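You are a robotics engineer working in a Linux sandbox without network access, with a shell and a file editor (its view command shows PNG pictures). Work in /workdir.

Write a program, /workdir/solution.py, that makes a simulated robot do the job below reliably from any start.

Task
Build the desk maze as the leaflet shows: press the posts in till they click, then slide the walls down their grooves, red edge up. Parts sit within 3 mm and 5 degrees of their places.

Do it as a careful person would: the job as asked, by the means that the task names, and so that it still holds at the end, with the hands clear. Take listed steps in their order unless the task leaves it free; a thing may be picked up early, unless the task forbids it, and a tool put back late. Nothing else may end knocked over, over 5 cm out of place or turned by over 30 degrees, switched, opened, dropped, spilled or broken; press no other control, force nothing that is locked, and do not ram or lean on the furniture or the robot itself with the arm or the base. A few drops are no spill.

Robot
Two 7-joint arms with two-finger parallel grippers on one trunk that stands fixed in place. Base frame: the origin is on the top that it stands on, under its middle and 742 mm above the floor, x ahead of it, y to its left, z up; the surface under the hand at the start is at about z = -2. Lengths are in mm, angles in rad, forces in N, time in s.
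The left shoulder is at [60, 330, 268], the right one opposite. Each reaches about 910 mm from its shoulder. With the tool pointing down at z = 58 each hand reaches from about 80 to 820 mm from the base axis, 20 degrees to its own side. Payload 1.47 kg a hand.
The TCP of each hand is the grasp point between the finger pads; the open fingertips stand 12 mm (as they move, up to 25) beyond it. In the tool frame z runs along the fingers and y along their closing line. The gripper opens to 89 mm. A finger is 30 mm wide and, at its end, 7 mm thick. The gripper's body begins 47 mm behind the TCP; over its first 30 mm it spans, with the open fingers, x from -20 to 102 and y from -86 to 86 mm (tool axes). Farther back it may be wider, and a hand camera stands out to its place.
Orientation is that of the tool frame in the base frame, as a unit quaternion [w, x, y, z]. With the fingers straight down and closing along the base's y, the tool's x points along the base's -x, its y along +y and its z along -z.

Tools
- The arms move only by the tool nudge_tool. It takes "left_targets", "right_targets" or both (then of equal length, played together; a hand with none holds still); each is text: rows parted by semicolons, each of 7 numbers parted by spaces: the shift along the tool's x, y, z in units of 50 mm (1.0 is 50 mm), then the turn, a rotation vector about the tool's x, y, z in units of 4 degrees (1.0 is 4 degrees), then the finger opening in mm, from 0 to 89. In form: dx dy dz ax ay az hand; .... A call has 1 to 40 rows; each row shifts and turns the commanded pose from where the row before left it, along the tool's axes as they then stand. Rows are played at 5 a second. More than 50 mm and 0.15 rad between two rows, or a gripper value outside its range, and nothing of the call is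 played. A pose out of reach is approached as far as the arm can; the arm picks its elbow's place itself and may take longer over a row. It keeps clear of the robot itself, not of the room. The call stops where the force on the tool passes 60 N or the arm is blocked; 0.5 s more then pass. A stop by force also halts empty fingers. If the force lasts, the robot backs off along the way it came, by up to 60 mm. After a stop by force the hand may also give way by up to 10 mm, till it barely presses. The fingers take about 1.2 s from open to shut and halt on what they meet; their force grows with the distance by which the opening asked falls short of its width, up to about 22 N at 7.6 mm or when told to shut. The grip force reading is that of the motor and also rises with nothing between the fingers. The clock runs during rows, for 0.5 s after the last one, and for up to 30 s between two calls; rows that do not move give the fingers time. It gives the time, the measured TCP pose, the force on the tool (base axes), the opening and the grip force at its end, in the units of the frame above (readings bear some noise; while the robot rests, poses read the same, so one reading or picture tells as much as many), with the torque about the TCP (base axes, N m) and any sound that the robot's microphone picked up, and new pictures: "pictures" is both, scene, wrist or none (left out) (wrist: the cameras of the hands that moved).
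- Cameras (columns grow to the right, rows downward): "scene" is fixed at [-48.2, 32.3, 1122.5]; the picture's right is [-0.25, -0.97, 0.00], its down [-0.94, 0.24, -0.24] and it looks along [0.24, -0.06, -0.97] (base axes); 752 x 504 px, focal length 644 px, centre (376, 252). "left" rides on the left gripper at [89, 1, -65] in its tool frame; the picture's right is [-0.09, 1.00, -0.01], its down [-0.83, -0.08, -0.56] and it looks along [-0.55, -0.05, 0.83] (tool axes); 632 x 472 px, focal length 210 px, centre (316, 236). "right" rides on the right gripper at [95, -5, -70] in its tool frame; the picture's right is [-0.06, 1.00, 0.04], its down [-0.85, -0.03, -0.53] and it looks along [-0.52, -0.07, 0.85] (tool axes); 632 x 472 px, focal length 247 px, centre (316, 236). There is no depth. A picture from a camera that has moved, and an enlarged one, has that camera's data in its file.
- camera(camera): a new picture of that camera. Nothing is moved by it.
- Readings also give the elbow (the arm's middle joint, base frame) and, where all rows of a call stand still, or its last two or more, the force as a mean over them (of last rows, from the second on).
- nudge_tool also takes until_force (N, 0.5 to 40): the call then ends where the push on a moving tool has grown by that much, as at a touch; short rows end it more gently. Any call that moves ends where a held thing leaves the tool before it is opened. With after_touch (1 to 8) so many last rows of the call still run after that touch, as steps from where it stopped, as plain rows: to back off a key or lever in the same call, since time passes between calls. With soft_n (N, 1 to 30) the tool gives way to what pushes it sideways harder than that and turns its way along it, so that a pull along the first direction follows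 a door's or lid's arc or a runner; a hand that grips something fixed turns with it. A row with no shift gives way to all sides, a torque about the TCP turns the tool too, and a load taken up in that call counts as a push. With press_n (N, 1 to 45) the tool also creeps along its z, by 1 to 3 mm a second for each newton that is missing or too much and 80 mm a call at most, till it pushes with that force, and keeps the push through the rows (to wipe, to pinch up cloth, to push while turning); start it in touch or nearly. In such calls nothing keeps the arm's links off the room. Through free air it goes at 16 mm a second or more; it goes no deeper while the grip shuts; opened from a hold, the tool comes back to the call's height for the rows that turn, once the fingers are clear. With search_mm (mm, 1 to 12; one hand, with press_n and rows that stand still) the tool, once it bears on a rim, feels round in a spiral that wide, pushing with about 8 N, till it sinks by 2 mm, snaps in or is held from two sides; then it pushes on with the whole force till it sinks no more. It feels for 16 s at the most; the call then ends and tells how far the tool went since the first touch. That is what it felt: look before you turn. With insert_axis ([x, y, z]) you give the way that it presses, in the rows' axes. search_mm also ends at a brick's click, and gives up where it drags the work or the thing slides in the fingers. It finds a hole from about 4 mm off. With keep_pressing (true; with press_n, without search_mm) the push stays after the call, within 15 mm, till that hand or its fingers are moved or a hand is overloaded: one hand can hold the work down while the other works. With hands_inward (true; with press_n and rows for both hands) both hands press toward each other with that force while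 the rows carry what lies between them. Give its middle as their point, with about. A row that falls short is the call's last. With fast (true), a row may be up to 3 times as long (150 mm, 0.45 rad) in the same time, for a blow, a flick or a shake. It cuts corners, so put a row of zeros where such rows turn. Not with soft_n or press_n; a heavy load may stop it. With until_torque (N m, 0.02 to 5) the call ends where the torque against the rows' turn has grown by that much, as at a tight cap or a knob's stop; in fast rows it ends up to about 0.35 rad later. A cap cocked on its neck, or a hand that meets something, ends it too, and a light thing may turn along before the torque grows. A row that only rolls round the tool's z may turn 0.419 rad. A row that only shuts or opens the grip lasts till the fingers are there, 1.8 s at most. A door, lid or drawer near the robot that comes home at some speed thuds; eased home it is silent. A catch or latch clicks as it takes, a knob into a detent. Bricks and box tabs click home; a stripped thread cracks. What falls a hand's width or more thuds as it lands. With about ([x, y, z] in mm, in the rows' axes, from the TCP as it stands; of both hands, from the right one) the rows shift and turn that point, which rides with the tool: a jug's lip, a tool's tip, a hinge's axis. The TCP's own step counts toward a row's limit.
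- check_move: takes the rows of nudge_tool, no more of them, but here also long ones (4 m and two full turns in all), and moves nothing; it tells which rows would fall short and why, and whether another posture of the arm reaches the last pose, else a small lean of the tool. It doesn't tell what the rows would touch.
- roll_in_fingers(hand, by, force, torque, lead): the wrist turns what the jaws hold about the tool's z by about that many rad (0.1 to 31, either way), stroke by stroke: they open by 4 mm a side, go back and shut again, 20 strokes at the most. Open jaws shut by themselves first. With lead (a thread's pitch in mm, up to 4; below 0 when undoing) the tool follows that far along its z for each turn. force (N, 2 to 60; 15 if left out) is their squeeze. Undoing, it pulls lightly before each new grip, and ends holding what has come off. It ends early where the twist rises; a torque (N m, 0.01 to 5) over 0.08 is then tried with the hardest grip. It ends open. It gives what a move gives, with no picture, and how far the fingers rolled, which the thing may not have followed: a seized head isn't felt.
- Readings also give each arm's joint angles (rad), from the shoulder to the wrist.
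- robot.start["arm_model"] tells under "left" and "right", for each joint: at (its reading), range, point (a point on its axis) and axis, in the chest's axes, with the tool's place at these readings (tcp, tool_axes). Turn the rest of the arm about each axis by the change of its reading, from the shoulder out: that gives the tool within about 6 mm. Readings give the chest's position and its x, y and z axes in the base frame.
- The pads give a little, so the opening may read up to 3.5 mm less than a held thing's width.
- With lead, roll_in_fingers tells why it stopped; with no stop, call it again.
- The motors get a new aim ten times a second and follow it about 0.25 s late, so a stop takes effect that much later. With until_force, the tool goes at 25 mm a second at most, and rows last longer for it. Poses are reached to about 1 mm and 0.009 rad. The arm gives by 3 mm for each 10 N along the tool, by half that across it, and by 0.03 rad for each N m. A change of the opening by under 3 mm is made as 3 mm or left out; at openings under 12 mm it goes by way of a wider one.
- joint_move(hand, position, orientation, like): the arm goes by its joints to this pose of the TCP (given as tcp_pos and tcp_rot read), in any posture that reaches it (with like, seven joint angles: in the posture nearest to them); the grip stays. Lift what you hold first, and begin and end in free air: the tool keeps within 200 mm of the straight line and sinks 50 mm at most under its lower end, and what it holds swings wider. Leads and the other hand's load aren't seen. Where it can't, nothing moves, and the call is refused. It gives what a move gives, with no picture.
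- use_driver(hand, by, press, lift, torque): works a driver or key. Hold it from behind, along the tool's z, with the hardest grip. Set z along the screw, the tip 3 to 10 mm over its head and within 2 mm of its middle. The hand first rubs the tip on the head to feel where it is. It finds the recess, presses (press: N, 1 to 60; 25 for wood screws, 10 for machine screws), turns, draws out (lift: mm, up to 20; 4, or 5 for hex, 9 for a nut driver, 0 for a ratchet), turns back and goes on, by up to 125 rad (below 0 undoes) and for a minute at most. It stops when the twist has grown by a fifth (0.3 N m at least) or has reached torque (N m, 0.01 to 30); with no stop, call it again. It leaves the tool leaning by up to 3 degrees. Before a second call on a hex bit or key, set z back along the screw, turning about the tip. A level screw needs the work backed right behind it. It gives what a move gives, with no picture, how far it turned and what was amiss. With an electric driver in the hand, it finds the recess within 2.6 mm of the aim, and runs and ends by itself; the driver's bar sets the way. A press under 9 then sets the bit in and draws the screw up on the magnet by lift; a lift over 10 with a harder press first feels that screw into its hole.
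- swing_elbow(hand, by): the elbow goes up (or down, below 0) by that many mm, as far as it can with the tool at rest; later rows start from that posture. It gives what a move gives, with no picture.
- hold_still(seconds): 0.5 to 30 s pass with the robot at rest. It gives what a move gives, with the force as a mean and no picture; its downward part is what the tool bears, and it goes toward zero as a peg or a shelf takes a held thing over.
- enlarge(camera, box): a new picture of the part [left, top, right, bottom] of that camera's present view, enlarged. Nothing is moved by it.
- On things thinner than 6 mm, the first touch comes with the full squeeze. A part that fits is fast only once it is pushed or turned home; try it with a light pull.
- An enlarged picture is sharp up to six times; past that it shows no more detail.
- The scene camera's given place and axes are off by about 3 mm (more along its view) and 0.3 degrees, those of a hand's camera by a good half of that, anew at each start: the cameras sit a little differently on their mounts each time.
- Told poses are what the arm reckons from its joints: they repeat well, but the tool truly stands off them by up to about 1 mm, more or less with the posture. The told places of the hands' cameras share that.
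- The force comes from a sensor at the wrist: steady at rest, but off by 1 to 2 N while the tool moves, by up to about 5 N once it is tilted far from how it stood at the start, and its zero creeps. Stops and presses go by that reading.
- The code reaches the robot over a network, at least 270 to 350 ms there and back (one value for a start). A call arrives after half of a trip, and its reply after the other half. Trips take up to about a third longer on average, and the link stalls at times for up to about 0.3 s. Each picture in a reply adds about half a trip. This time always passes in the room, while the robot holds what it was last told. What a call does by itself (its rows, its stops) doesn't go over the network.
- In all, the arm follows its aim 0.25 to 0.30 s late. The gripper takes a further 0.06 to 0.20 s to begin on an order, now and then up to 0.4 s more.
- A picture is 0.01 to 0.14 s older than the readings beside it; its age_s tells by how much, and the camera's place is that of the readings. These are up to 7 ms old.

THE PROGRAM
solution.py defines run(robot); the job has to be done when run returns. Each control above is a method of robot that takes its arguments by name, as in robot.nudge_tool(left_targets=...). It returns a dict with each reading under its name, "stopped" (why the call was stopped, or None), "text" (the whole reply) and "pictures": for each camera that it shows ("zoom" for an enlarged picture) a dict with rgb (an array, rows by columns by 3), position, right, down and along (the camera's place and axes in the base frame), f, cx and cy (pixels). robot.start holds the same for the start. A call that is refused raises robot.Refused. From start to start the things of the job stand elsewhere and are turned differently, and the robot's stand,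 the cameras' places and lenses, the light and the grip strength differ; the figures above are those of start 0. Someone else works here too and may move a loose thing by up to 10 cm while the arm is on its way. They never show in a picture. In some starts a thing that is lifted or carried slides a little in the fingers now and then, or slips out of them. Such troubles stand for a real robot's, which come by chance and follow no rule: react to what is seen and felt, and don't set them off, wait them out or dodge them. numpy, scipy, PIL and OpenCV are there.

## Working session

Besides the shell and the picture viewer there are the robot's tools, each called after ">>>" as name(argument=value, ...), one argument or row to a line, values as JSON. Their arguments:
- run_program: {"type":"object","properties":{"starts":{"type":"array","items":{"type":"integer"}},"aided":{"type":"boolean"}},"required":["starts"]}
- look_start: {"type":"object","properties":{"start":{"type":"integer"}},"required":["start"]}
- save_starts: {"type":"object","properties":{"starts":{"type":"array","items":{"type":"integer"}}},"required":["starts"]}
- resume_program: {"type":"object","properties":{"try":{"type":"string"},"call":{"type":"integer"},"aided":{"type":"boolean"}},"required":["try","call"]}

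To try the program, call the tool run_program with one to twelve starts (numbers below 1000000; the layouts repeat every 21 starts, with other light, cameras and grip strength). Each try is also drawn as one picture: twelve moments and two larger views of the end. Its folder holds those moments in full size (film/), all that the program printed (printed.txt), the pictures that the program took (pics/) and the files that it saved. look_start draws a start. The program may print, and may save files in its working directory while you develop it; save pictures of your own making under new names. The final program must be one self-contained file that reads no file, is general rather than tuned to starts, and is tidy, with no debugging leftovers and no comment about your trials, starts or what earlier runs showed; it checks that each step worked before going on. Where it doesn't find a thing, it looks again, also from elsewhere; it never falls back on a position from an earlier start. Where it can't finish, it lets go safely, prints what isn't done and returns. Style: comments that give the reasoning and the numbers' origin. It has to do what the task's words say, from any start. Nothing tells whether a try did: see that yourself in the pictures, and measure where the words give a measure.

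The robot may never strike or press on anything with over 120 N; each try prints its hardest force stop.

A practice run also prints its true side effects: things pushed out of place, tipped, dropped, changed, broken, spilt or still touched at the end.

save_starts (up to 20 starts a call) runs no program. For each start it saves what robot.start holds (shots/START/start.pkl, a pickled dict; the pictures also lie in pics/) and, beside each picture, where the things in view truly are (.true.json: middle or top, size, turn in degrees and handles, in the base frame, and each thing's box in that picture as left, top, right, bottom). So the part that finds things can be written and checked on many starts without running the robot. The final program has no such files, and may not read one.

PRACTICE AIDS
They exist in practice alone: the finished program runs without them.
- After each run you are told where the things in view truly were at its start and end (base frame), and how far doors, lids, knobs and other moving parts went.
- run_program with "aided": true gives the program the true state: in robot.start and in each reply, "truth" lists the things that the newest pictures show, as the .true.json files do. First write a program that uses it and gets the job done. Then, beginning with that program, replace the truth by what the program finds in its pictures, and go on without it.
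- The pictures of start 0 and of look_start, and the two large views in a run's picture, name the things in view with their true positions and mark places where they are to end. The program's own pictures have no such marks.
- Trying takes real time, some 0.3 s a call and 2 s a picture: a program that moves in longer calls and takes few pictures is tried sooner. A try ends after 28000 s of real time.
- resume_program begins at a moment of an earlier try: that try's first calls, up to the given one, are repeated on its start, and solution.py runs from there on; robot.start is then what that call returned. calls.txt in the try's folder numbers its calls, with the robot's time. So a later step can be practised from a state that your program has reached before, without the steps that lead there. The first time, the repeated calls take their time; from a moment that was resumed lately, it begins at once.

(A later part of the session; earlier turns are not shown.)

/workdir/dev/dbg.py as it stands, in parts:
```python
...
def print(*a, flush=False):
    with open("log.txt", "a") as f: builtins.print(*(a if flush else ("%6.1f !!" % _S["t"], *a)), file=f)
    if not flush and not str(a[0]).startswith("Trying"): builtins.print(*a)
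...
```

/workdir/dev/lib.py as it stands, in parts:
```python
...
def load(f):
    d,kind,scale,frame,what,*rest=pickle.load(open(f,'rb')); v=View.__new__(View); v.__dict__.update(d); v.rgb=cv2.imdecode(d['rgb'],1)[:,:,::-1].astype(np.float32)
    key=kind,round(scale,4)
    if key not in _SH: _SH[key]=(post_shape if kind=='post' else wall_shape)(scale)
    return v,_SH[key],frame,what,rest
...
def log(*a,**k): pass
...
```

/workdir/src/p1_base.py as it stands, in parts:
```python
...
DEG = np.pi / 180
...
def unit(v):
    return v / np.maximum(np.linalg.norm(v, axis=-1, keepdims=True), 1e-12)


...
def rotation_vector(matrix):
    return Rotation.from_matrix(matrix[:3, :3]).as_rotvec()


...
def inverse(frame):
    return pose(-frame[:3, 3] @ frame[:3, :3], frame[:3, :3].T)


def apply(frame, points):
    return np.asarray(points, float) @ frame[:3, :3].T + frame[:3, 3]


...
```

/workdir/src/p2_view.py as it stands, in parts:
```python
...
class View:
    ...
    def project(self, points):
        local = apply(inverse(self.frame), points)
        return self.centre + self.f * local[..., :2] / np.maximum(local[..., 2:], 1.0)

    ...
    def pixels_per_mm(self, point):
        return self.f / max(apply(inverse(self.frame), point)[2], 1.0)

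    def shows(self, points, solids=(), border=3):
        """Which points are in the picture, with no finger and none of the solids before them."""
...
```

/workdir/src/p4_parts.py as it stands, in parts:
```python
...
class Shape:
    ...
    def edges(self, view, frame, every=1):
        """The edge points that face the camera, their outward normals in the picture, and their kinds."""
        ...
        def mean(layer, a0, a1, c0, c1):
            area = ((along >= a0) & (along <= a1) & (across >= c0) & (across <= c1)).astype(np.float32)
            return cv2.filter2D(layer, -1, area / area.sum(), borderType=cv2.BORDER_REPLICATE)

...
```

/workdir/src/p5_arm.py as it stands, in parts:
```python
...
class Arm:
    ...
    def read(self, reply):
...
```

```bash
cd /workdir; cat src/p7*.py
```

```text
# --------------------------------------------------------------------------- planning

# A way for an arm to get to a tool pose: straight down from `hover`, where its posture
# is `joints`, while the other arm stands in its resting place number `rest`.
Approach = collections.namedtuple("Approach", "cost arm tool hover joints rest")

# A grasp on a part as it lies: whether by its ends instead of its sides, half turns of the
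# hand, its lean along the pads, the angle by which the pads have to turn the part square,
# how far off the middle, and the gap beside each finger.
Grasp = collections.namedtuple("Grasp", "endwise flip lean askew offset gap")


def upright(frame):
    """Which axis of a pose stands most upright."""
    return np.abs(frame[2, :3]).argmax()


def alike(a, b, within=0.5):
    """Whether two poses are turned about the same."""
    return np.linalg.norm(rotation_vector(inverse(a) @ b)) < within


def squared(shape, held):
    """A part's pose in the hand once the pads have turned it square and centred it."""
    closing = np.abs(held[1, :3]).argmax()
    normal = held[:3, closing] * np.sign(held[1, closing])
    spin = unit(np.cross(normal, (0, 1, 0))) * np.arccos(min(normal[1], 1))
    held = swung(held, (0, 0, fingertip(WIDTH) - 9), spin)
    return shift(y=-apply(held, shape.bounds.mean(0))[1]) @ held


def grasp_pose(part, grasp):
    """The tool's pose and opening for a grasp; then the part's width and pose in the hand."""
    frame, bounds, size = part.frame, part.shape.bounds, part.shape.size
    thin, long = sorted({0, 1, 2} - {upright(frame)}, key=lambda k: size[k])
    closing, along = (long, thin) if grasp.endwise else (thin, long)
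    point = frame[:3, 3] + grasp.offset * frame[:3, along] + bounds[:, closing].mean() * frame[:3, closing]
    # The fingers reach 18 mm down a tall part, and to just over the foot of a low one.
    half = np.abs(frame[2, :3]) @ (bounds[1] * (np.arange(3) != long))
    point[2] += max(half - 18, 1.2 - half + 15 * abs(np.sin(grasp.lean)))
    tool = downward(point, bearing(frame[:, closing]) + (grasp.flip - 0.5) * np.pi, grasp.lean)
    # Taken askew, a standing part tips into line with the pads, and a lying one swivels.
    tool = swung(tool, point + 9 * UP, grasp.askew * (frame[:3, along] if upright(frame) == 2 else UP))
    slant = np.arccos(min(abs(tool[:, 1] @ frame[:, closing]), 1))
    opening = size[closing] + 30 * np.tan(slant) + 2 * grasp.gap
    tool = tool @ shift(z=-fingertip(max(size[closing], 18)))
    return tool, min(opening, WIDE), size[closing], squared(part.shape, inverse(tool) @ frame)


def grasps(part):
    """The grasps worth trying on a part: [(cost, Grasp)]."""
    standing = upright(part.frame) == 2
    # A part that lies is taken at one end, which leaves room for the other hand.
    offsets = {("wall", True): (0, 10, -10, 20, -20, 32, -32, 42, -42), ("wall", False): (30, -30, 38, -38, 15, -15, 0),
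               ("post", True): (0,), ("post", False): (-15, -19, -12, -8, 0, 15)}[part.shape.kind, standing]
    holds = [(False, offset, abs(offset - offsets[0]) / 60) for offset in offsets]
    if part.shape.kind == "post" and not standing:
        holds += [(True, offset, 1.0) for offset in (0, 11, -11)]
    leans = np.array([0, 8, -8, 15, -15, 25, -25, 35, -35, 43, -43]) * DEG
    skews = np.array([0, 12, -12, 24, -24]) * DEG
    return [(cost + abs(lean) * (3 if standing else 7) + 10 * abs(askew) + (GAP - gap) / 6,
             Grasp(endwise, flip, lean, askew, offset, gap))
            for (endwise, offset, cost), flip, lean, askew, gap
            in itertools.product(holds, (0, 1), leans, skews, (GAP, 3.0))]


def purchase(shape, held, width):
    """The area, in square mm, that a pad has in common with the side of the part's body."""
    x, z = np.mgrid[-14.5:15, -24.5:0]
    points = apply(inverse(held), np.stack([x, 0 * x, z + fingertip(width)], -1))
    return (np.abs(points) < shape.bounds[1]).all(-1).sum()


def handovers(shape, held, width):
    """Grips from the red side for a second hand: [(cost, its pose in the first hand's frame)]."""
    giver = hand_solids(np.eye(4), width + 2 * GAP) + finger_solids(np.eye(4), width)
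    depths, offsets, rolls = (((15, 12, 9), (0, 5, -5), 4) if shape.kind == "post"
                              else ((18,), (0, 10, -10, 20, -20), 2))
    options = []
    for depth, offset, roll in itertools.product(depths, offsets, range(rolls)):
        taker = (held @ turn(z=roll * 2 * np.pi / rolls) @ shift(offset, 0, shape.bounds[1, 2] - depth)
                 @ turn(y=np.pi) @ shift(z=-fingertip(WIDTH)))
        if -0.85 < taker[2, 2] < 0.75:  # the hands meet at 40 to 150 degrees
            opened = hand_solids(taker, np.ptp(shape.bounds[:, 1]) + 2 * GAP)
            if clearance(giver, opened[:4] + [grown(solid, 5) for solid in opened[4:]]) > 2.5:
                options.append(((depths[0] - depth) / 4 + abs(offset) / 15 + 1 - abs(taker[1, 1]), taker))
    return sorted(options, key=lambda option: option[0])


def fit_to_build(shape, held):
    """Whether a part is held from its red side and squarely enough to be put in."""
    lean, offset = (17 * DEG, 23) if shape.kind == "wall" else (35 * DEG, 25)
    return held[2, 2] < -np.cos(lean) and abs(held[0, 3]) < offset


class Planner:
    """Chooses grasps and postures that keep the arms clear of the desk and of each other."""

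    def __init__(self, arms):
        self.arms = arms
        self.desk = None
        self.onward_costs = {}
        self.rests = {hand: [] for hand in HANDS}  # (tool, joints)
        self.resting = {hand: [] for hand in HANDS}  # the arm's solids there, with the berth that the robot keeps
        for hand, outward in itertools.product(HANDS, np.array([15, 45, 75]) * DEG):
            chain = arms[hand].chain
            place = apply(shift(*chain.shoulder[:2]) @ turn(z=SIDE[hand] * outward), (250, 0, 300))
            tool = downward(place, SIDE[hand] * (outward - 105 * DEG))
            joints = chain.posture(tool)
            self.rests[hand].append((tool, joints))
            self.resting[hand].append([grown(solid, 18) for solid in sum(chain.links(joints), hand_solids(tool, WIDE))])

    def approach(self, arm, tool, opening, lift=None, limit=np.inf):
        """The cheapest Approach to a tool pose, or None if none costs less than `limit`."""
        desk = self.desk
        hover = shift(z=desk.board.table + HOVER - tool[2, 3] if lift is None else lift) @ tool
        moving = hand_solids(tool, opening) + hand_solids(hover, opening)
        room = [clearance(moving, desk.stand) - 13]  # the robot keeps its hands some 15 mm off its own body
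        low = arm.chain.posture(tool) if room[0] > 0 else None
        high = None if low is None else arm.chain.solve(hover, low)
        if high is None:
            return None
        for joints, place in ((low, tool), (high, hover)):
            upper, lower = arm.chain.links(joints)
            room += [clearance(hand_solids(place, opening), upper) - 13, clearance(lower, desk.stand) - 4]
            moving += lower
        room = min(*room, clearance(moving, [desk.leaflet, *desk.back]) + 5)
        # Tight places, a twisted upper arm and joints near their limits are best avoided.
        strain = max(12 - room, 0) / 3 + abs(high[2]) + 2 * max(abs(low[6]) - 2.7, 0) + max(1.6 - low[3], 0)
        strain += 2 * sum(np.abs(high - refused).max() < 0.3 for refused in arm.refused)
        best = None
        for rest, other in enumerate(self.resting[OTHER[arm.hand]]):
            if room <= 0 or strain + 0.3 * rest >= limit:
                break
            spare = clearance(moving, other)
            cost = strain + 0.3 * rest + (30 - spare) / 7
            if spare > 0 and cost < limit:
                best, limit = Approach(cost, arm, tool, hover, high, rest), cost
        return best

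    def finger_cost(self, part, tool, opening):
        """What speaks against lowering the open hand over a part; infinite if it would touch."""
        desk = self.desk
        things = desk.things(but=part)
        hand = hand_solids(tool, opening)
        if clearance(hand, things) < 0.3:
            return np.inf
        on_table = desk.level(part.frame[:3, 3]) == desk.board.table
        tips = apply(tool, [(x, side * (opening / 2 + y), fingertip(opening))
                            for x in range(-16, 17, 4) for side in (-1, 1) for y in (2, 5, 8)])
        clutter = 1 - desk.mat.bare(tips).mean() if on_table and tips[:, 2].min() < desk.board.z - 4 else 0
        return max(5 - clearance(hand, things[2 - on_table:]), 0) / 2 + (3 + 6 * part.bumps) * clutter

    def onward_cost(self, hand, shape, held, width, place):
        """Of getting a part so held to its place: directly, by the other hand, or set down and taken anew."""
        key = hand, place, *np.round(held[:3] * (10, 10, 10, 1)).flat
        if key not in self.onward_costs:
            grips = [(0, hand, held)] if fit_to_build(shape, held) else [
                (extra, OTHER[hand], inverse(taker) @ held) for extra, taker in handovers(shape, held, width)[:1]]
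            self.onward_costs[key] = min((extra for extra, last, grip in grips
                                          if self.placing(self.arms[last], shape, grip, place)), default=4)
        return self.onward_costs[key]

    def pick(self, part, place, limit, hovering=False):
        """The cheapest way under `limit` to take a part for a place, as (Approach, Grasp), or None.

        If an arm is `hovering` over the part already, its present posture is favoured.
        """
        choices = []
        for hand, (cost, grasp) in itertools.product(HANDS, grasps(part)):
            far = np.linalg.norm(part.frame[:2, 3] - self.arms[hand].chain.shoulder[:2]) / 500
            failed = sum(part.failures[trait] for trait in (hand, *enumerate(grasp), (hand, grasp)))
            choices.append((cost + far + failed, hand, grasp))
        best = None
        for cost, hand, grasp in sorted(choices):
            if cost >= limit:
                break
            tool, opening, width, held = grasp_pose(part, grasp)
            cost += max(120 / (purchase(part.shape, held, width) + 1) - 1, 0) ** 2 * 4
            cost += self.finger_cost(part, tool, opening) if cost < limit else 0
            way = self.approach(self.arms[hand], tool, opening, limit=limit - cost) if cost < limit else None
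            cost += way.cost + 1.2 * (hovering and not way.arm.stands_like(way.joints)) if way else np.inf
            cost += self.onward_cost(hand, part.shape, held, width, place) if cost < limit else 0
            if cost < limit:
                best, limit = (way._replace(cost=cost), grasp), cost - 0.1
        return best

    def escapes(self, part):
        """Straight ways by which a part can slide, if possible to where it can be grasped: [(cost, number, way)]."""
        desk = self.desk
        on_table = int(desk.level(part.frame[:3, 3]) == desk.board.table)
        things = desk.things(but=part)[1:] + desk.stand
        core = grown(part.solid, -2.5)[1]  # so thinned, it touches neither what it rests on nor what it leans against
        tightest = min(clearance([(part.frame, core)], things), 0) - 0.5
        plain = [grasp for cost, grasp in grasps(part) if cost < 1.1 and grasp.gap == GAP and not grasp.lean]
        ways = []
        for number in range(24):
            step, cost = desk.board.frame[:3, :3] @ rotation((0, 0, number * 15 * DEG))[:, 0] * 15, 0
            for way in np.outer(range(1, 28), step):
                moved = Part(part.shape, shift(*way) @ part.frame)
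                if clearance([(moved.frame, core)], things) < tightest:
                    break
                # Where the mat has never been seen bare, something may stand that must not be pushed.
                cost += 1 + 12 * on_table * (~desk.mat.bare(apply(moved.frame, corners(core)))).mean()
                room = max(clearance(hand_solids(*grasp_pose(moved, grasp)[:2]), things[1 - on_table:])
                           for grasp in plain)
                ways.append((cost + 10 * part.failures[number] + 60 * (room < 1) - min(room, 12) / 2, number, way))
        return sorted(ways, key=lambda way: way[0])

    def dragging(self, part):
        """For a part that cannot be grasped: (Approach of shut fingertips onto its top, where to drag it), or None."""
        things, long = self.desk.things(but=part), part.frame[:3, part.shape.size.argmax()]
        top = part.frame[:3, 3] + UP * (part.shape.bounds[1] / np.abs(part.frame[2, :3]).clip(0.01)).min()
        leans = [(0, 0), *((0, y) for y in (0.3, -0.3, 0.6, -0.6)), *((x, 0) for x in (0.4, -0.4, 0.7, -0.7))]
        firsts = []
        for along, (x, y), k, arm in itertools.product((0, 0.3, -0.3), leans, range(24), self.arms.values()):
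            point = top + along * part.shape.size.max() * long * (1, 1, 0)
            tool = (downward(point, bearing(long) + k * 15 * DEG) @ turn(x, y)
                    @ shift(13 * np.sign(y), -6 * np.sign(x), -fingertip(0)))  # leaning, their lower edge touches
            if clearance(hand_solids(tool, 0), things) > 0 and (first := self.approach(arm, tool, 0, limit=5)):
                firsts.append(first._replace(cost=first.cost + abs(x) + abs(y) + 3 * abs(along)))
        firsts.sort(key=lambda first: first.cost)
        for (_, number, way), first in itertools.product(self.escapes(part), firsts):
            swept = [solid for k in np.linspace(0, 1, 12) for solid in hand_solids(shift(*k * way) @ first.tool, 0)]
            last = clearance(swept, things) > 0 and self.approach(first.arm, shift(*way) @ first.tool, 0, limit=5)
            if last:
                part.failures[number] += 1  # should it take more drags, they go other ways
                return first._replace(rest=max(first.rest, last.rest)), way
        return None

    def placing(self, arm, shape, held, place):
        """(Approach, the part's final pose) for putting in a part so held, or None."""
        turns, opening, options = 4 if shape.kind == "post" else 2, shape.size[1] + 2 * GAP, []
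        for k in range(turns if fit_to_build(shape, held) else 0):
            seat = self.desk.seat(shape.kind, place) @ turn(z=k * 2 * np.pi / turns)
            tool = seat @ inverse(held)
            way = self.approach(arm, tool, opening)
            if way and clearance(hand_solids(tool, opening), [self.desk.slab(), *self.desk.maze()]) > 1:
                options.append((way.cost + abs(way.joints[6] - arm.joints[6]) / 10, way, seat))
        return min(options, key=lambda option: option[0])[1:] if options else None

    def meeting(self, giver):
        """Approaches of the giving and of the taking hand for a hand-over, or None.

        The hands lean toward each other over the board, where nothing tall stands.
        """
        taker, options = self.arms[OTHER[giver.hand]], []
        for extra, relative in handovers(giver.part.shape, giver.held, giver.width)[:4]:
            down, across = unit(relative[:3, 2] + UP), SIDE[giver.hand] * unit(relative[:3, 2] - UP)
            pair = pose(giver.held[:3, 3], np.column_stack([np.cross(down, across), across, -down]))
            height = HOVER + 60 * (relative[2, 2] < -0.6)  # nearly level hands need more room below
            for ahead, yaw in itertools.product((340, 300, 390), (0, 0.35, -0.35)):
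                tool = shift(ahead, 0, self.desk.board.table + height) @ turn(z=yaw) @ inverse(pair)
                ways = (self.approach(giver, tool, giver.width, 0),
                        self.approach(taker, tool @ relative @ shift(z=-STAND_OFF), WIDTH + 2 * GAP, 0))
                both = hand_solids(tool, giver.width) + hand_solids(tool @ relative, WIDTH)
                if all(ways) and clearance(both, self.desk.things()) > 8:
                    options.append((extra + abs(yaw) + ways[0].cost + ways[1].cost, ways))
        return min(options, key=lambda option: option[0])[1] if options else None

    def viewpoint(self, point, height, heading):
        """An Approach from which an empty hand sees a point, facing near `heading`; or None."""
        hands = sorted(HANDS, key=lambda hand: -SIDE[hand] * point[1])
        for back, swerve, hand in itertools.product((0, 90, 180), (0, 1, -1, 2, -2, 3), hands):
            arm = self.arms[hand]
            tool = downward((*point[:2], self.desk.board.table + height), heading + swerve) @ shift(x=back)
            arm.lens.frame = tool @ arm.bracket
            if not arm.part and arm.lens.shows(point, [self.desk.leaflet, *self.desk.stand], border=40).all():
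                way = self.approach(arm, tool, WIDE, 0, limit=1.3)
                if way:
                    return way
        return None

    def route(self, arm, tool, joints):
        """How high to lift before and after a move by the joints: (start, end, the end's joints)."""
        things, ends, routes = self.desk.things(), [(arm.tool, arm.joints), (tool, joints)], []
        for height in self.desk.board.table + HOVER + np.arange(0, 181, 45):
            for k, (frame, posture) in enumerate(ends):
                lifted = shift(z=max(height - frame[2, 3], 0)) @ frame
                if (posture := arm.chain.solve(lifted, posture)) is not None:
                    ends[k] = lifted, posture
            (start, first), (end, last) = ends
            room = [clearance(arm.solids(arm.chain.forward(between)[0]), things)
                    for between in np.linspace(first, last, 20)]
            if min(room) > min(20, room[0] - 2, room[-1] - 2):
                return start, end, last
            if min(room) > 5:
                routes.append((start, end, last))
        if not routes:
            raise Trouble(f"the {arm.hand} arm has no clear way")
        return routes[-1]

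    def free_spot(self, arm):
        """An Approach for setting the held part down level on bare mat, with room around it."""
        desk, shape = self.desk, arm.part.shape
        top = -np.eye(3)[upright(arm.held)] * np.sign(arm.held[2, upright(arm.held)])
        level = np.array([np.roll(top, 1), np.cross(top, np.roll(top, 1)), top])
        if shape.kind == "post" and top[2]:  # aslant, so that it keels over between the pads
            level = (downward((0, 0, 0), 0, -0.6) @ arm.held)[:3, :3]
        height = -(corners(shape.bounds) @ level[2]).min()
        room = ndimage.distance_transform_edt(ndimage.binary_closing(desk.mat.seen, iterations=2)) * Mat.STEP
        spots = []
        for cell in np.argwhere(room[::15, ::15] > 25) * 15:
            point = apply(desk.mat.plane, [*(cell[::-1] * Mat.STEP - Mat.HALF), height])
            near, far = sorted(np.linalg.norm(point[:2] - other.chain.shoulder[:2]) for other in self.arms.values())
            awkward = max(300 - near, far - 700, 150 - point[0], 0)  # for either hand to take it from there
            narrow = max(60 - room[tuple(cell)], 0)
            spots.append((narrow / 6 + awkward / 20 + apart(pose(point), arm.tool) / 500, *point))
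        best, limit = None, 20
        for (cost, *point), yaw in itertools.product(sorted(spots), np.arange(8) * np.pi / 4):
            if cost >= limit:
                break
            tool = shift(*point) @ turn(z=yaw) @ pose(axes=level) @ inverse(arm.held)
            gap = clearance(arm.solids(tool, arm.width + 2 * GAP), desk.things()[1:])
            cost += (30 - gap) / 8
            if gap > 5 and cost < limit and (way := self.approach(arm, tool, arm.width + 2 * GAP, limit=limit - cost)):
                best, limit = way, cost + way.cost - 0.3
        if best is None:
            raise Trouble("there is no free spot on the table")
        return best
```

```bash
cd /workdir; cat src/p4*.py; cat dev/t34.py; cat dev/lib.py; cat dev/sub.py
```

```text
# -------------------------------------------------------------------------- the parts

FITS = 0.58  # the picture of a part bears out 0.7 or more of its edges, that of another thing under 0.5
OUTER, INNER, RED = range(3)  # kinds of edges: white on a darker ground, white on white, red on anything


class Shape:
    """A part as white and red boxes, with points along their edges for fitting.

    The origin is the middle of the part's body and z points to its red face.
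    """

    def __init__(self, kind, white, red, scale, spacing):
        self.kind, self.scale = kind, scale
        self.boxes = scale * np.array([*white, *red])
        self.bounds = np.array([self.boxes.min((0, 1)), self.boxes.max((0, 1))])
        self.size = self.bounds[1] - self.bounds[0]
        rows = []
        for k, bounds in enumerate(self.boxes):
            is_red = k >= len(white)
            others = np.delete(self.boxes, k, 0)[is_red * len(white):]
            for along, a, b in itertools.product(range(3), (0, 1), (0, 1)):
                u, v = (along + 1) % 3, (along + 2) % 3
                low, high = bounds[:, along]
                gap = spacing / 2 if high - low < 15 else spacing  # short edges fix the ends
                count = int((high - low) / gap) if high - low > 1 else 0
                for t in (np.arange(count) + 1) / (count + 1):
                    point = np.zeros(3)
                    point[[along, u, v]] = low + t * (high - low), bounds[a, u], bounds[b, v]
                    faces = (2 * a - 1) * np.eye(3)[u], (2 * b - 1) * np.eye(3)[v]
                    if not ((others[:, 0] < point + 0.01) & (point - 0.01 < others[:, 1])).all(1).any():
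                        rows.append((point, np.eye(3)[along], faces, is_red))
        self.points, self.tangents, self.faces, self.red = (np.array(c) for c in zip(*rows))

    def edges(self, view, frame, every=1):
        """The edge points that face the camera, their outward normals in the picture, and their kinds."""
        eye = apply(inverse(frame), view.eye)
        facing = (np.einsum("nkd,nd->nk", self.faces, eye - self.points) > 0).sum(1)
        chosen = np.flatnonzero((facing == 1) | (facing == 2) & ~self.red)[::every]
        chosen = chosen[~crossed(self.points[chosen], eye, self.boxes)]
        points, tangents = self.points[chosen], self.tangents[chosen]
        out = unit(np.cross(tangents, eye - points))
        out *= np.where(np.sum(out * self.faces[chosen].sum(1), 1, keepdims=True) < 0, -1, 1)
        backed = crossed(2 * (points + 0.4 * out) - eye, eye, self.boxes) | (facing[chosen] == 2)
        # An edge and the eye span a plane; its normal, in the camera's axes, is that of the edge's image.
        normals = unit(out @ (inverse(view.frame) @ frame)[:2, :3].T)
        return points, normals, np.where(self.red[chosen], RED, np.where(backed, INNER, OUTER))


def post_shape(scale):
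    top, half = HEIGHT / 2, WIDTH / 2
    signs = list(itertools.product((-1, 1), repeat=2))
    ribs = [box((a * GROOVE / 2, a * half), (b * GROOVE / 2, b * half), (-top, top - CAP)) for a, b in signs]
    # The peg's last 2.5 mm taper to half its width.
    core = [box(CORE, CORE, (2.5 - top - PEG, top - CAP)), box(CORE / 2, CORE / 2, (-top - PEG, 0.9 - top - PEG))]
    caps = [box((a * CORE / 2, a * half), (b * CORE / 2, b * half), (top - CAP, top)) for a, b in signs]
    return Shape("post", ribs + core, caps + [box(CORE, CORE, (top - CAP, top))], scale, 1.2)


def wall_shape(scale):
    top = HEIGHT / 2
    white = [box(WALL_BODY, WIDTH, (-top, top - CAP)), box(WALL_LENGTH, TONGUE, (-top, top - CAP))]
    return Shape("wall", white, [box(WALL_BODY, WIDTH, (top - CAP, top))], scale, 2.0)


def nudged(frame, axes, change):
    """`frame` shifted along and turned about `axes` by the six numbers of `change`."""
    return pose(frame[:3, 3] + axes @ change[:3], rotation(axes @ change[3:]) @ frame[:3, :3])


def edge_layers(view):
    """Brightness and redness. White stands out best in the red channel, as the mat is green."""
    return np.log(view.rgb[..., 0] + 8), 2 * np.clip(redness(view.rgb), 0.1, 0.9)


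def strength(white, red, kinds):
    """How well a fall in brightness or redness suits an edge. In shade, white may be the darker side."""
    return np.where(kinds == RED, red, np.maximum(white, np.where(kinds == INNER, -1, -0.4) * white))


def match_part(view, shape, guesses, axes, spread, solids):
    """Slide each guess over a coarse map of the picture's edges: [(score, guess, shift along axes)]."""
    cell = max(shape.size.max() / 55 * view.pixels_per_mm(guesses[0][:3, 3]), 1.0)
    small = [cv2.resize(layer, None, fx=1 / cell, fy=1 / cell, interpolation=cv2.INTER_AREA)
             for layer in edge_layers(view)]
    slopes = [(cv2.Sobel(layer, -1, 1, 0) + 1j * cv2.Sobel(layer, -1, 0, 1)) / -4 for layer in small]
    known = cv2.resize(view.covered([grown(solid, 1.5) for solid in solids]), small[0].shape[::-1])
    maps = np.full((3, 24, *np.add(known.shape, 2)), 0.15, np.float32)
    for kind, k in itertools.product(range(3), range(24)):
        falls = [(slope * np.exp(-1j * k * np.pi / 12)).real for slope in slopes]
        white, red = (fall * (fall / (np.abs(slope) + 1e-6)) ** 10 for fall, slope in zip(falls, slopes))
        answer = np.tanh(np.maximum(strength(white, red, kind), 0) / 0.25).astype(np.float32)
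        answer = cv2.GaussianBlur(cv2.dilate(answer, None), (0, 0), 0.8)
        maps[kind, k, 1:-1, 1:-1] = np.where(known, 0.15 + 0.3 * answer, answer)  # those edges are spoken for

    middle = guesses[0][:3, 3]
    effect = (view.project(middle + axes.T) - view.project(middle)).T * spread[:3] / cell
    reach = np.ceil(np.abs(effect).sum(1)).astype(int)
    steps = np.mgrid[-reach[0]:reach[0] + 1, -reach[1]:reach[1] + 1].reshape(2, -1).T
    shifts = steps @ np.linalg.pinv(effect).T
    steps, shifts = (column[np.abs(shifts).max(1) <= 1] for column in (steps, shifts))
    matches = []
    for guess in guesses:
        points, normals, kinds = shape.edges(view, guess, every=3)
        cells = ((view.project(apply(guess, points)) + 0.5) // cell).astype(int) + 1
        columns, rows = (np.clip(cells[:, k] + steps[:, k, None], 0, maps.shape[3 - k] - 1) for k in (0, 1))
        directions = np.round(bearing(normals.T) * 12 / np.pi).astype(int) % 24
        score = maps[kinds, directions, rows, columns] @ weights(normals) - 0.02 * np.sum(shifts ** 2, 1)
        matches.append((score.max(), guess, shifts[score.argmax()] * spread[:3]))
    return sorted(matches, key=lambda match: -match[0])


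def lengthwise(normals):
    """Which edge points belong to the long sides. Those fit wherever the part has slid along them."""
    return np.abs(normals @ np.linalg.eigh(normals.T @ normals)[1][:, 1]) > 0.9


def weights(normals):
    """Weights that give the ends as much say as the long sides."""
    sides = lengthwise(normals)
    return 0.5 / np.where(sides, sides.sum(), (~sides).sum())


def fit_part(view, shape, guesses, axes, spread, solids=(), tries=2):
    """Lay a part's edges on those of the picture.

    `spread` says how far the part may be from a guess, along and about `axes`. The
    guesses that match best are refined by least squares on the edges found nearby.
    Returns the best pose and the share of its edges that the picture bears out.
    """
    density = view.pixels_per_mm(guesses[0][:3, 3])
    spread = np.asarray(spread, float)
    layers = [cv2.GaussianBlur(layer, (0, 0), max(0.15 * density, 0.9)) for layer in edge_layers(view)]

    def refine(guess, change):
        for reach in (shape.size.max() / 25, shape.size.max() / 40, 1.0, 0.7, 0.7):
            frame = nudged(guess, axes, change)
            points, normals, kinds = shape.edges(view, frame)
            shown = view.shows(apply(frame, points), solids, border=6)
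            columns, rows = view.project(apply(frame, points[shown])).round().astype(int).T
            shown[shown] = (kinds[shown] != INNER) | (view.rgb[rows, columns, 0] < 246)  # lost in the glare
            points, normals, kinds = points[shown], normals[shown], kinds[shown]
            if len(points) < 25:
                return guess, 0.0
            pixels = view.project(apply(frame, points))
            offsets = np.linspace(-1, 1, 41) * max(reach * density, 2.5)
            inner, outer = ((pixels + (offsets[:, None, None] + gap) * normals).astype(np.float32)
                            for gap in (-1.5, 1.5))
            slope = strength(*(cv2.remap(layer, inner, None, cv2.INTER_LINEAR, borderMode=cv2.BORDER_REPLICATE)
                               - cv2.remap(layer, outer, None, cv2.INTER_LINEAR, borderMode=cv2.BORDER_REPLICATE)
                               for layer in layers), kinds)
            # Of several edges within reach, a near one goes before a stronger one.
            crests = (slope[1:-1] >= slope[:-2]) & (slope[1:-1] > slope[2:]) & (slope[1:-1] > 0.05)
            merit = crests * np.tanh(slope[1:-1] / 0.2) * (1 - 0.7 * (offsets[1:-1, None] / offsets[-1]) ** 2)
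            found, trust = offsets[1:-1][merit.argmax(0)], merit.max(0)

            def misfit(x):
                moved = view.project(apply(nudged(guess, axes, x), points)) - pixels
                across = (np.sum(moved * normals, 1) - found) / density / 0.15
                # Points on one edge err alike, so all of them count as some 20 sightings.
                return np.r_[np.sign(across) * np.sqrt(np.log1p(across ** 2) * trust * 20 / len(points)),
                             2 * x / spread]

            change = least_squares(misfit, change, x_scale=spread, max_nfev=12).x
        borne_out = np.minimum(2 * trust, 1) * (np.abs(found) < max(0.35 * density, 1))
        sides = lengthwise(normals)
        return nudged(guess, axes, change), np.sqrt(np.prod([borne_out[group].sum() / max(group.sum(), 8)
                                                            for group in (sides, ~sides)]))

    return max((refine(guess, np.r_[moved, 0, 0, 0])
                for _, guess, moved in match_part(view, shape, guesses, axes, spread, solids)[:tries]),
               key=lambda fit: fit[1])


def resting_poses(shape, frame, eye, levels, pitches=(0,), roll_step=90):
    """Ways in which a part that is seen about like `frame` may rest on one of these levels."""
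    long = shape.size.argmax()
    flat = turn(y=np.pi / 2) if long == 2 else np.eye(4)  # its length along x
    # A post's four sides are alike but not its ends; a wall's ends are alike but not its sides.
    rolls = np.arange(0, 90 if long == 2 else 360, roll_step)
    yaws = bearing(frame[:, long]) / DEG + np.add.outer((0, 180)[:1 + (long == 2)], np.arange(-28, 29, 7)).ravel()
    ray = apply(frame, shape.bounds.mean(0)) - eye
    poses = []
    for level, yaw, pitch, roll in itertools.product(levels, yaws, pitches, rolls):
        turned = turn(z=yaw * DEG) @ turn(y=pitch * DEG) @ turn(x=roll * DEG) @ flat
        height = level + np.abs(turned[2, :3]) @ shape.size / 2
        poses.append(shift(*(eye + ray * (height - eye[2]) / ray[2])) @ turned @ shift(*-shape.bounds.mean(0)))
    return poses


def locate_part(view, shape, frame, levels, solids):
    """Fit a loose part that is near `frame`: first as lying level; then as propped, raised or on its end."""
    reach = max(shape.size.max() / 4, 14)
    level = fit_part(view, shape, resting_poses(shape, frame, view.eye, levels),
                     np.eye(3), (reach, reach, 0.5, 0.02, 0.02, 0.15), solids, tries=3)
    if level[1] > 0.72:
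        return level
    # A wall's whole red top leaves no doubt of it, even with its sides lost in the shade.
    tops = [top for z in levels for top in spot_walls(view, z, shape.scale) if apart(top, frame) < HEIGHT]
    if tops and shape.kind == "wall":
        top, share = fit_part(view, shape, tops, np.eye(3), (3, 3, 0.5, 0.02, 0.02, 0.05), solids)
        if share > max(0.45, level[1] - 0.05):
            return top, max(share, FITS)
    guesses = (resting_poses(shape, frame, view.eye, levels, (*range(-35, 36, 7), 90), 15)
               + resting_poses(shape, frame, view.eye, max(levels) + np.array([WIDTH, HEIGHT])))
    propped = fit_part(view, shape, guesses, np.eye(3), (reach, reach, 5, 0.2, 0.2, 0.2), solids, tries=6)
    return propped if propped[1] > level[1] + 0.1 else level


def spot_walls(view, level, scale):
    """Poses of walls that stand on `level`, found by their red tops."""
    red = redness(cv2.GaussianBlur(view.rgb, (0, 0), 0.6))
    found = []
    for frame, length, width, fill, colours in patches(view, red > 0.4, level + HEIGHT * scale):
        if (abs(length / scale - WALL_BODY) < 9 and 7 < width / scale < 19 and fill > 0.6
                and np.median(redness(colours)) > 0.5):
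            found.append(frame @ shift(z=-HEIGHT / 2 * scale))
    return found


def spot_bars(view, centre, half, length, width):
    """White bars of this size on the level of `centre`: [(pose, contrast)], x along the bar.

    A bar counts by the least of its contrasts to the strips along both sides and
    across both ends, so longer or broader white things do not answer.
    """
    step = length / 20
    image, to_base = view.flattened(shift(*centre), half, step)
    # White is bright in both red and blue; the mat and the board are dark in both.
    dim, bright = np.moveaxis(np.log(np.sort(image[..., ::2], 2) + 8), 2, 0).copy()
    size = int((length / 2 + 18) / step)
    y, x = np.mgrid[-size:size + 1, -size:size + 1] * step
    angles = np.arange(18) * 10 * DEG
    scores = []
    for angle in angles:
        along, across = x * np.cos(angle) + y * np.sin(angle), y * np.cos(angle) - x * np.sin(angle)

        def mean(layer, a0, a1, c0, c1):
            area = ((along >= a0) & (along <= a1) & (across >= c0) & (across <= c1)).astype(np.float32)
            return cv2.filter2D(layer, -1, area / area.sum(), borderType=cv2.BORDER_REPLICATE)

        a, c = length / 2, width / 2
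        inside = np.min([mean(dim, k * a / 3.3, (k + 2) * a / 3.3, 1 - c, c - 1) for k in (-3, -1, 1)], 0)
        around = np.sort([mean(bright, -a, a, c + 5, c + 10), mean(bright, -a, a, -c - 10, -c - 5),
                          mean(bright, a + 8, a + 14, -c, c), mean(bright, -a - 14, -a - 8, -c, c)], 0)
        scores.append(inside - 0.6 * around[3] - 0.4 * around[2])
    best, which = np.max(scores, 0), np.argmax(scores, 0)
    tops = (best == ndimage.maximum_filter(best, 17)) & (best > 0.1)
    return [(pose(to_base((c, r))) @ turn(z=angles[which[r, c]]), best[r, c]) for r, c in np.argwhere(tops)]
import glob,re,collections,numpy as np
C=collections.Counter(); rows=[]
for f in sorted(glob.glob('/workdir/runs/0[23][12378]_start1*/log.txt')):
    sl=[];cur=None;sc=0
    for l in open(f):
        w=l.split()
        if len(w)<2: continue
        if w[1]=='board': sc=l.split(']')[0].split()[-1]
        if w[1] in('gripped','taken'): sl=[]
        if w[1]=='inspect': sh=float(w[-2])
        if w[1]=='SLID' and w[2]=='wall':
            a,b=[np.array(x.split(),float) for x in re.findall(r'\[(.*?)\]',l)]; sl.append((a[0],a[2],b[1],sh,float(w[-2])))
        if w[1]=='settled' and float(re.search(r'\[(\S+) (\S+) (\S+)\]',l).group(3))>25: cur=[f[14:26],sc,list(sl),0]; rows.append(cur)
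        elif w[1]=='settled': cur=None
        if w[1]=='lowered' and cur and w[2]!='harder' and float(re.search(r'\[(\S+) (\S+) (\S+)\]',l).group(3))>30: cur[3]+=1
for r in rows: C[bool(r[2]),r[3]]+=1
print(sorted(C.items()))
S=collections.defaultdict(list)
for r in rows: S[r[1]].append((bool(r[2]),r[3]>0))
print({k:(len(v),*np.mean(v,0).round(2).tolist()) for k,v in sorted(S.items())})
for r in rows:
    if r[2] and r[3]>1: print(r[0],r[1],r[3],np.sum(r[2],0)[:3].round(1),[x[3:] for x in r[2]])
import glob,pickle,sys,time,json
for _f in sorted(glob.glob('/workdir/src/p*.py')): exec(compile(open(_f).read(),_f,'exec'))
np.set_printoptions(precision=2,suppress=True,linewidth=170)
def data(s):
    L=pickle.load(open(f'/workdir/data/s{s}.pkl','rb')); V={}
    for k,p in L.items():
        if isinstance(p,dict):
            v=View(p); v.hand=k.split('_')[0]; v.tool=pose(*p['tcp']); V[k]=v
            v.screens=[(v.tool,b) for b in finger_boxes(89)] if 'finger_boxes' in globals() else [(v.tool,box(32,(s*43,s*62),(-50,13))) for s in(1,-1)]
    return L,V
def calib(s):
    L,V=data(s); z=np.mean([L[h+'_touch'][0][2] for h in HANDS])-fingertip(30)
    b=find_board(V['right_p1'],z) or find_board(V['left_p1'],z) or find_board(V['left_v1'],z)
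    vs=[V[h+k] for h in HANDS for k in('_c0','_c180')]
    b,c=calibrate(vs,b,{h:L[h+'_touch'][0][2]-fingertip(30) if s!=36 else 7.5 for h in HANDS}); r=getattr(calibrate,'rms',0)
    for v in V.values(): v.frame=c[v.hand][0]@v.told@c[v.hand][1]
    return L,V,b,c,r
def loadpic(f,c=np.eye(4)):
    f=f[:-4] if f.endswith('.png') else f
    p=json.load(open(f+'.json')); p['rgb']=cv2.imread(f+'.png')[:,:,::-1]; return View(p,np.eye(4),c)
def tile(ims,cols,out):
    h=max(i.shape[0] for i in ims); w=max(i.shape[1] for i in ims)
    ims=[cv2.copyMakeBorder(np.ascontiguousarray(np.clip(i,0,255).astype(np.uint8)[:,:,::-1]),0,h-i.shape[0],0,w-i.shape[1],0) for i in ims]
    while len(ims)%cols: ims.append(ims[0]*0)
    cv2.imwrite(out,np.vstack([np.hstack(ims[k:k+cols]) for k in range(0,len(ims),cols)]))
def rayv(v,uv):
    f=(np.array(uv,float)-v.centre)/v.f; return unit(v.frame[:3,:2]@f+v.frame[:3,2])
def tri(*obs):
    A=np.zeros((3,3));b=np.zeros(3)
    for v,uv in obs:
        d=rayv(v,uv);M=np.eye(3)-np.outer(d,d);A+=M;b+=M@v.eye
    return np.linalg.solve(A,b)
def draw(v,shape,frame,solids=(),im=None,col=None):
    im=np.ascontiguousarray(v.rgb.copy()) if im is None else im
    p,n,r=shape.outline(v,frame,solids)
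    for q,rr in zip(v.project(apply(frame,p)),r):
        cv2.circle(im,(int(round(q[0]*8)),int(round(q[1]*8))),10,col or ((0,255,255) if rr else (0,0,255)),-1,cv2.LINE_AA,3)
    return im
class FakeArm:
    def __init__(s,st,h): s.hand=h; s.chain=Chain(st,h); s.part=None; s.joints=s.chain.rest; s.width=12; s.refused=[]; s.tool=s.chain.tool
    solids=Arm.solids
def fake(s):
    D=pickle.load(open('/workdir/data/desks.pkl','rb'))[s]; d=Desk.__new__(Desk); b=d.board=Board(*D['numbers'])
    d.shapes={"post":post_shape(b.scale),"wall":wall_shape(b.scale)}; d.built={"post":list(CORNERS),"wall":[]}; d.stand=D['stand']; d.leaflet=D['leaflet']; d.mat=Mat(b); d.mat.seen=D['seen']; d.back=find_back(d.mat)
    T=pickle.load(open(f'/workdir/data/s{s}.pkl','rb'))['truth']; d.loose=[]
    for t in T:
        if t['name']=='short wall': p=Part(d.shapes['wall'],shift(*t['centre'][:2],b.table+18*b.scale)@turn(z=t['yaw']*DEG)); p.rating=1; d.loose.append(p)
    for k,f,r in D['loose']:
        if k=='post' and r>0.24: p=Part(d.shapes['post'],f); p.rating=r; d.loose.append(p)
    st=pickle.load(open('/workdir/shots/0/start.pkl','rb')); pl=Planner({h:FakeArm(st,h) for h in HANDS}); pl.desk=d
    return d,pl
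def load(f):
    d,kind,scale,frame,what,*rest=pickle.load(open(f,'rb')); v=View.__new__(View); v.__dict__.update(d); v.rgb=cv2.imdecode(d['rgb'],1)[:,:,::-1].astype(np.float32)
    key=kind,round(scale,4)
    if key not in _SH: _SH[key]=(post_shape if kind=='post' else wall_shape)(scale)
    return v,_SH[key],frame,what,rest
_SH={}
def draw(v,shape,frame,text=''):
    im=np.ascontiguousarray(v.rgb.copy()); p,n,k=shape.edges(v,frame)
    for q,kk in zip(v.project(apply(frame,p)),k): cv2.circle(im,(int(round(q[0]*8)),int(round(q[1]*8))),10,[(0,0,255),(255,0,255),(0,255,255)][kk],-1,cv2.LINE_AA,3)
    cv2.putText(im,text,(4,22),0,0.8,(255,255,0),2); return im
def log(*a,**k): pass
def _desk(D):
    d = Desk.__new__(Desk); b = d.board = Board(*D["numbers"]); d.shapes = {"post": post_shape(b.scale), "wall": wall_shape(b.scale)}
    d.built, d.stand, d.leaflet, d.dismissed = D["built"], D["stand"], D["leaflet"], []
    d.mat = Mat(b); sh = d.mat.seen.shape; d.mat.__dict__.update(D["mat"]); d.mat.seen = np.unpackbits(d.mat.seen)[:sh[0] * sh[1]].reshape(sh) > 0
    d.back = find_back(d.mat); d.loose = [Part(d.shapes[k], f, x) for k, f, x in D["loose"]]
    return d
def sub(p,*pairs):
    import glob
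    p=glob.glob('/workdir/src/'+p+'*')[0]; s=open(p).read()
    for a,b in pairs:
        if isinstance(a,tuple):
            assert s.count(a[0])==1,(p,a[0],s.count(a[0])); i=s.index(a[0]); j=s.index(a[1],i) if a[1] else len(s); s=s[:i]+b+s[j:]
        else:
            assert s.count(a)==1,(p,a,s.count(a)); s=s.replace(a,b)
    open(p,'w').write(s)
```

```bash
cd /workdir/dev; cat dbg.py; grep -B1 SLID ../runs/038_start208/log.txt | head -20; ls ../runs/038_start208 | head -20; ls ../runs | tail -50 | tr '\n' ' '
```

```text
_S = {"t": 0, "n": 0}
import builtins
def print(*a, flush=False):
    with open("log.txt", "a") as f: builtins.print(*(a if flush else ("%6.1f !!" % _S["t"], *a)), file=f)
    if not flush and not str(a[0]).startswith("Trying"): builtins.print(*a)
np.set_printoptions(precision=2, suppress=True, linewidth=200)
def _f(x):
    if isinstance(x, (float, np.floating)): return "%.2f" % x
    if isinstance(x, dict): return _f(list(x.values()))
    if isinstance(x, (list, tuple)): return "(" + ",".join(_f(v) for v in x) + ")"
    if isinstance(x, np.ndarray): return "[" + " ".join("%.2f" % v if abs(v) < 10 else "%.1f" % v for v in x.flat) + "]"
    return str(x)
def log(what, *a, pic=None):
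    if what is None:
        r, h = a; _S["t"] = r["t"]; _S.setdefault("t0", r["t"])
        if r["t"] - _S["t0"] > _S.get("cap", 3000): raise RuntimeError("time cap")
        st = r["stopped"] or ""
        if (r.get("heard") and "snap" != r.get("heard")) or (st and "as much as was asked" not in st):
            print("%6.1f   .. %s %s heard=%s F=%s w=%s" % (r["t"], r[h + "_tcp_pos"], st[:130], r.get("heard"), r[h + "_ft_force"], r[h + "_grip_width"]), flush=True)
        for l in r["text"].split("\n"):
            if l.strip() and not l.startswith(("left_", "right_", "t:", "chest", "left joints allow", "right joints allow", "stopped", "the left tool went", "the right tool went", "heard", "head pan", "stops so far")): print("         >>", l[:200], flush=True)
        return
    name = ""
    if pic:
        v, shape, frame = pic[:3]; im = np.ascontiguousarray(np.clip(v.rgb, 0, 255).astype(np.uint8)[:, :, ::-1])
        _S["n"] += 1; name = "d%03d" % _S["n"]
        import pickle
        T = [t for t in _S.get("truth") or [] if shape.kind in t["name"]]; tr = None
        if T:
            c = apply(frame, shape.bounds.mean(0)); tr = min(T, key=lambda t: np.linalg.norm(np.array(t["centre"]) - c)); e = np.array(tr["centre"]) - c
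            a += ("true", np.round(e @ pic[4][:3, :3] if len(pic) > 4 else e, 1))
        v.truth = tr
        d = dict(v.__dict__); d["rgb"] = cv2.imencode(".jpg", im, [cv2.IMWRITE_JPEG_QUALITY, 97, cv2.IMWRITE_JPEG_SAMPLING_FACTOR, cv2.IMWRITE_JPEG_SAMPLING_FACTOR_444])[1]
        pickle.dump((d, shape.kind, shape.bounds[1, 2] / 18, frame, what, *pic[3:]), open(name + ".pkl", "wb"))
        p, n, r = shape.edges(v, frame)
        for q, rr in zip(v.project(apply(frame, p)), r):
            cv2.circle(im, (int(q[0] * 8), int(q[1] * 8)), 12, [(255,0,0),(255,0,255),(255,255,0)][rr], -1, cv2.LINE_AA, 3)
        cv2.putText(im, name, (4, 20), 0, 0.7, (0, 255, 255), 2); cv2.imwrite(name + ".jpg", im)
    print("%6.1f %s %s %s" % (_S["t"], what, " ".join(_f(x) for x in a), name), flush=True)
_run = run
def run(robot):
    import traceback
    class R:
        def __getattr__(self, k):
            f = getattr(robot, k)
            if k not in ("enlarge", "camera"): return f
            def g(**kw):
                r = f(**kw); _S["truth"] = r.get("truth"); return r
            return g
    try: _run(R())
    except RuntimeError as e: print(e)
    except Exception:
        print(traceback.format_exc()[-700:], flush=True); raise
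def _dump(b):
    d = b.desk
    return dict(numbers=d.board.numbers, built=copy.deepcopy(d.built), loose=[(p.shape.kind, p.frame, p.distance) for p in d.loose], stand=d.stand, leaflet=d.leaflet,
                mat=dict(d.mat.__dict__, seen=np.packbits(d.mat.seen)), plan=b.plan, arms={h: (a.offset, a.mount) for h, a in b.arms.items()})
def _desk(D):
    d = Desk.__new__(Desk); b = d.board = Board(*D["numbers"]); d.shapes = {"post": post_shape(b.scale), "wall": wall_shape(b.scale)}
    d.built, d.stand, d.leaflet, d.dismissed = D["built"], D["stand"], D["leaflet"], []
    d.mat = Mat(b); sh = d.mat.seen.shape; d.mat.__dict__.update(D["mat"]); d.mat.seen = np.unpackbits(d.mat.seen)[:sh[0] * sh[1]].reshape(sh) > 0
    d.back = find_back(d.mat); d.loose = [Part(d.shapes[k], f, x) for k, f, x in D["loose"]]
    return d
_put = Builder.put
def _put2(self, kind, place):
    import pickle
    if place in self.desk.built[kind]: return
    _put(self, kind, place); pickle.dump(_dump(self), open("state%04d.pkl" % _S["t"], "wb"))
Builder.put = _put2
def _restore(b, f):
    import pickle
    D = pickle.load(open(f, "rb")) if isinstance(f, str) else pickle.loads(f); b.desk = b.planner.desk = _desk(D); b.plan = D["plan"]
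    for h, a in b.arms.items(): a.offset, a.mount = D["arms"][h]
1266.7 inspect post [-0.88 -0.28 -0.62] [-0.02 0.10 0.11] 0.41 d097
1266.7 SLID post [0.49 -0.30 -0.20] [-0.02 7.75 0.14] 0.59 d098
--
1847.5 inspect wall [-0.01 -0.00 -0.24] [0.04 0.04 0.01] 0.54 d136
1847.5 SLID wall [1.70 -0.05 -2.59] [0.01 3.76 0.02] 0.71 d137
calls.txt
d001.jpg
d001.pkl
d002.jpg
d002.pkl
d003.jpg
d003.pkl
d004.jpg
d004.pkl
d005.jpg
d005.pkl
d006.jpg
d006.pkl
d007.jpg
d007.pkl
d008.jpg
d008.pkl
d009.jpg
d009.pkl
d010.jpg
031_start113 031_start114 031_start122 031_start123 031_start124 031_start130 032_start115 032_start116 032_start117 032_start118 032_start119 032_start120 032_start126 032_start131 032_start143 032_start151 033_start127 033_start128 033_start129 033_start136 033_start139 033_start141 033_start144 033_start145 034_start144 035_start144 036_start144 037_start132 037_start133 037_start134 037_start135 037_start137 037_start138 037_start140 037_start142 037_start144 037_start145 038_start200 038_start201 038_start202 038_start203 038_start204 038_start205 038_start206 038_start207 038_start208 038_start209 038_start210 038_start214 039_start208 
```

```bash
cd /workdir/dev; cat > t35.py <<'E'
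from lib import *
import re,os
rows=[]
for f in sorted(glob.glob('/workdir/runs/03[12378]_start*/log.txt')):
    D=os.path.dirname(f); L=open(f).read().split('\n'); grip=[]
    for i,l in enumerate(L):
        w=l.split()
        if len(w)>2 and w[1]=='SLID':
            try:
                v,sh,fr,_,rest=load(f'{D}/{w[-1]}.pkl'); p=L[i-1].split(); v0,_,f0,_,_=load(f'{D}/{p[-1]}.pkl')
            except Exception as e: continue
            pts,n,k=sh.edges(v,fr); s=v.shows(apply(fr,pts),border=6)
            den=v.pixels_per_mm(fr[:3,3])
            mv=np.abs(np.sum((v.project(apply(fr,pts))-v.project(apply(f0,pts)))*n,1))[s]/den
            tool=rest[1]; d=(inverse(tool)@fr-inverse(tool)@f0)[:3,3]; pitch=rotation_vector(inverse(tool)@fr@inverse(inverse(tool)@f0))[1]/DEG
            ray=unit(fr[:3,3]-v.eye); dd=(fr-f0)[:3,3]; al=dd@ray; ac=np.linalg.norm(dd-al*ray)
            # outcome
            out=''
            for m in L[i+1:i+25]:
                x=m.split()
                if len(x)<2: continue
                if x[1]=='lowered': out+='L' if x[2][0]=='[' else x[2][0]
                if x[1]=='SLID': out+='s'
                if x[1] in('taken',): out+='T'; break
                if x[1]=='!!': out+='!'; break
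                if x[1]=='BUILT': out+='B'; break
            rows.append((sh.kind,mv.max(),D[14:],w[-1],np.mean(mv),al,ac,pitch,float(p[-2]),float(w[-2]),out))
for r in sorted(rows): print('%s max %.2f %s %s mean %.2f along %.1f across %.1f pitch %.1f  %.2f->%.2f %s'%r)
E
python t35.py > t35.txt; grep -c . t35.txt; grep -c ^wall t35.txt; grep ^wall t35.txt | cut -c6- | awk 'NR%2==0' | head -90
```

```text
129
69
max 0.77 037_start134 d076 mean 0.15 along -1.9 across 0.1 pitch 0.6  0.57->0.73 Laaa!
max 1.09 032_start143 d084 mean 0.15 along 1.1 across 0.5 pitch 0.5  0.66->0.78 LB
max 1.28 037_start138 d040 mean 0.17 along 1.2 across 0.6 pitch 0.4  0.58->0.69 LB
max 1.30 033_start139 d073 mean 0.21 along -0.9 across 0.8 pitch 1.1  0.57->0.72 Laaa!
max 1.42 037_start134 d086 mean 0.58 along 1.7 across 0.6 pitch 0.5  0.57->0.81 T
max 1.50 033_start139 d071 mean 0.22 along -1.5 across 0.7 pitch -0.7  0.64->0.84 sLaaa!
max 1.54 037_start137 d084 mean 0.17 along 0.6 across 0.4 pitch -1.2  0.70->0.83 LaaB
max 1.60 038_start201 d043 mean 0.24 along 1.8 across 0.8 pitch 0.5  0.64->0.84 LB
max 1.71 037_start142 d072 mean 0.24 along -1.4 across 0.9 pitch -1.1  0.70->0.82 LhB
max 1.81 037_start134 d063 mean 0.23 along 1.8 across 0.8 pitch 0.7  0.66->0.83 LB
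max 1.97 032_start126 d064 mean 0.27 along 2.1 across 0.9 pitch 0.6  0.61->0.82 LB
max 2.08 037_start134 d061 mean 0.27 along -2.3 across 0.9 pitch -0.8  0.72->0.85 sLB
max 2.19 038_start203 d061 mean 0.29 along 2.3 across 1.0 pitch 0.7  0.62->0.81 LB
max 2.26 038_start203 d056 mean 0.30 along 2.5 across 1.1 pitch 0.6  0.55->0.75 LB
max 2.52 038_start208 d137 mean 0.59 along -2.9 across 0.1 pitch 3.7  0.54->0.71 Laaaaaaah!
max 2.61 037_start145 d100 mean 0.34 along 1.0 across 1.4 pitch 1.5  0.47->0.81 LB
max 2.62 038_start200 d091 mean 0.32 along -0.9 across 0.9 pitch -1.2  0.61->0.80 LB
max 2.69 037_start140 d070 mean 0.37 along 2.7 across 1.2 pitch 0.9  0.64->0.85 LB
max 2.77 038_start209 d076 mean 0.35 along 2.9 across 1.3 pitch 0.9  0.58->0.77 LB
max 2.81 038_start200 d057 mean 0.39 along 3.2 across 1.3 pitch 0.9  0.61->0.79 LaB
max 2.90 037_start138 d044 mean 0.38 along 2.8 across 1.2 pitch 0.9  0.61->0.77 LB
max 3.22 037_start145 d119 mean 0.40 along 2.2 across 1.5 pitch 1.5  0.63->0.73 Laaa!
max 3.69 037_start138 d057 mean 0.43 along 1.1 across 1.7 pitch 2.1  0.55->0.78 LB
max 3.76 033_start136 d077 mean 0.66 along 2.8 across 2.3 pitch 0.3  0.28->0.78 LB
max 4.01 037_start145 d122 mean 0.41 along 1.3 across 1.1 pitch -2.9  0.69->0.84 LB
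max 4.64 038_start200 d053 mean 0.76 along 3.7 across 3.2 pitch 0.0  0.23->0.65 LB
max 5.73 038_start203 d076 mean 1.18 along 6.4 across 3.6 pitch -5.7  0.32->0.81 !
max 6.22 031_start112 d105 mean 0.82 along 1.8 across 3.3 pitch 4.1  0.70->0.81 LB
max 7.63 038_start202 d071 mean 1.05 along -8.8 across 3.2 pitch -1.2  0.35->0.46 sLB
max 9.35 032_start143 d061 mean 1.80 along 7.1 across 6.2 pitch 1.3  0.00->0.84 LB
max 15.44 031_start114 d069 mean 1.66 along 11.2 across 3.6 pitch -14.6  0.40->0.88 !
max 18.23 033_start128 d074 mean 2.93 along -0.3 across 8.7 pitch 18.0  0.16->0.73 !
max 28.91 037_start137 d081 mean 4.74 along -0.1 across 9.6 pitch 36.8  0.07->0.80 !
max 35.43 037_start135 d110 mean 4.40 along -3.6 across 0.3 pitch 24.6  0.12->0.45 !
```

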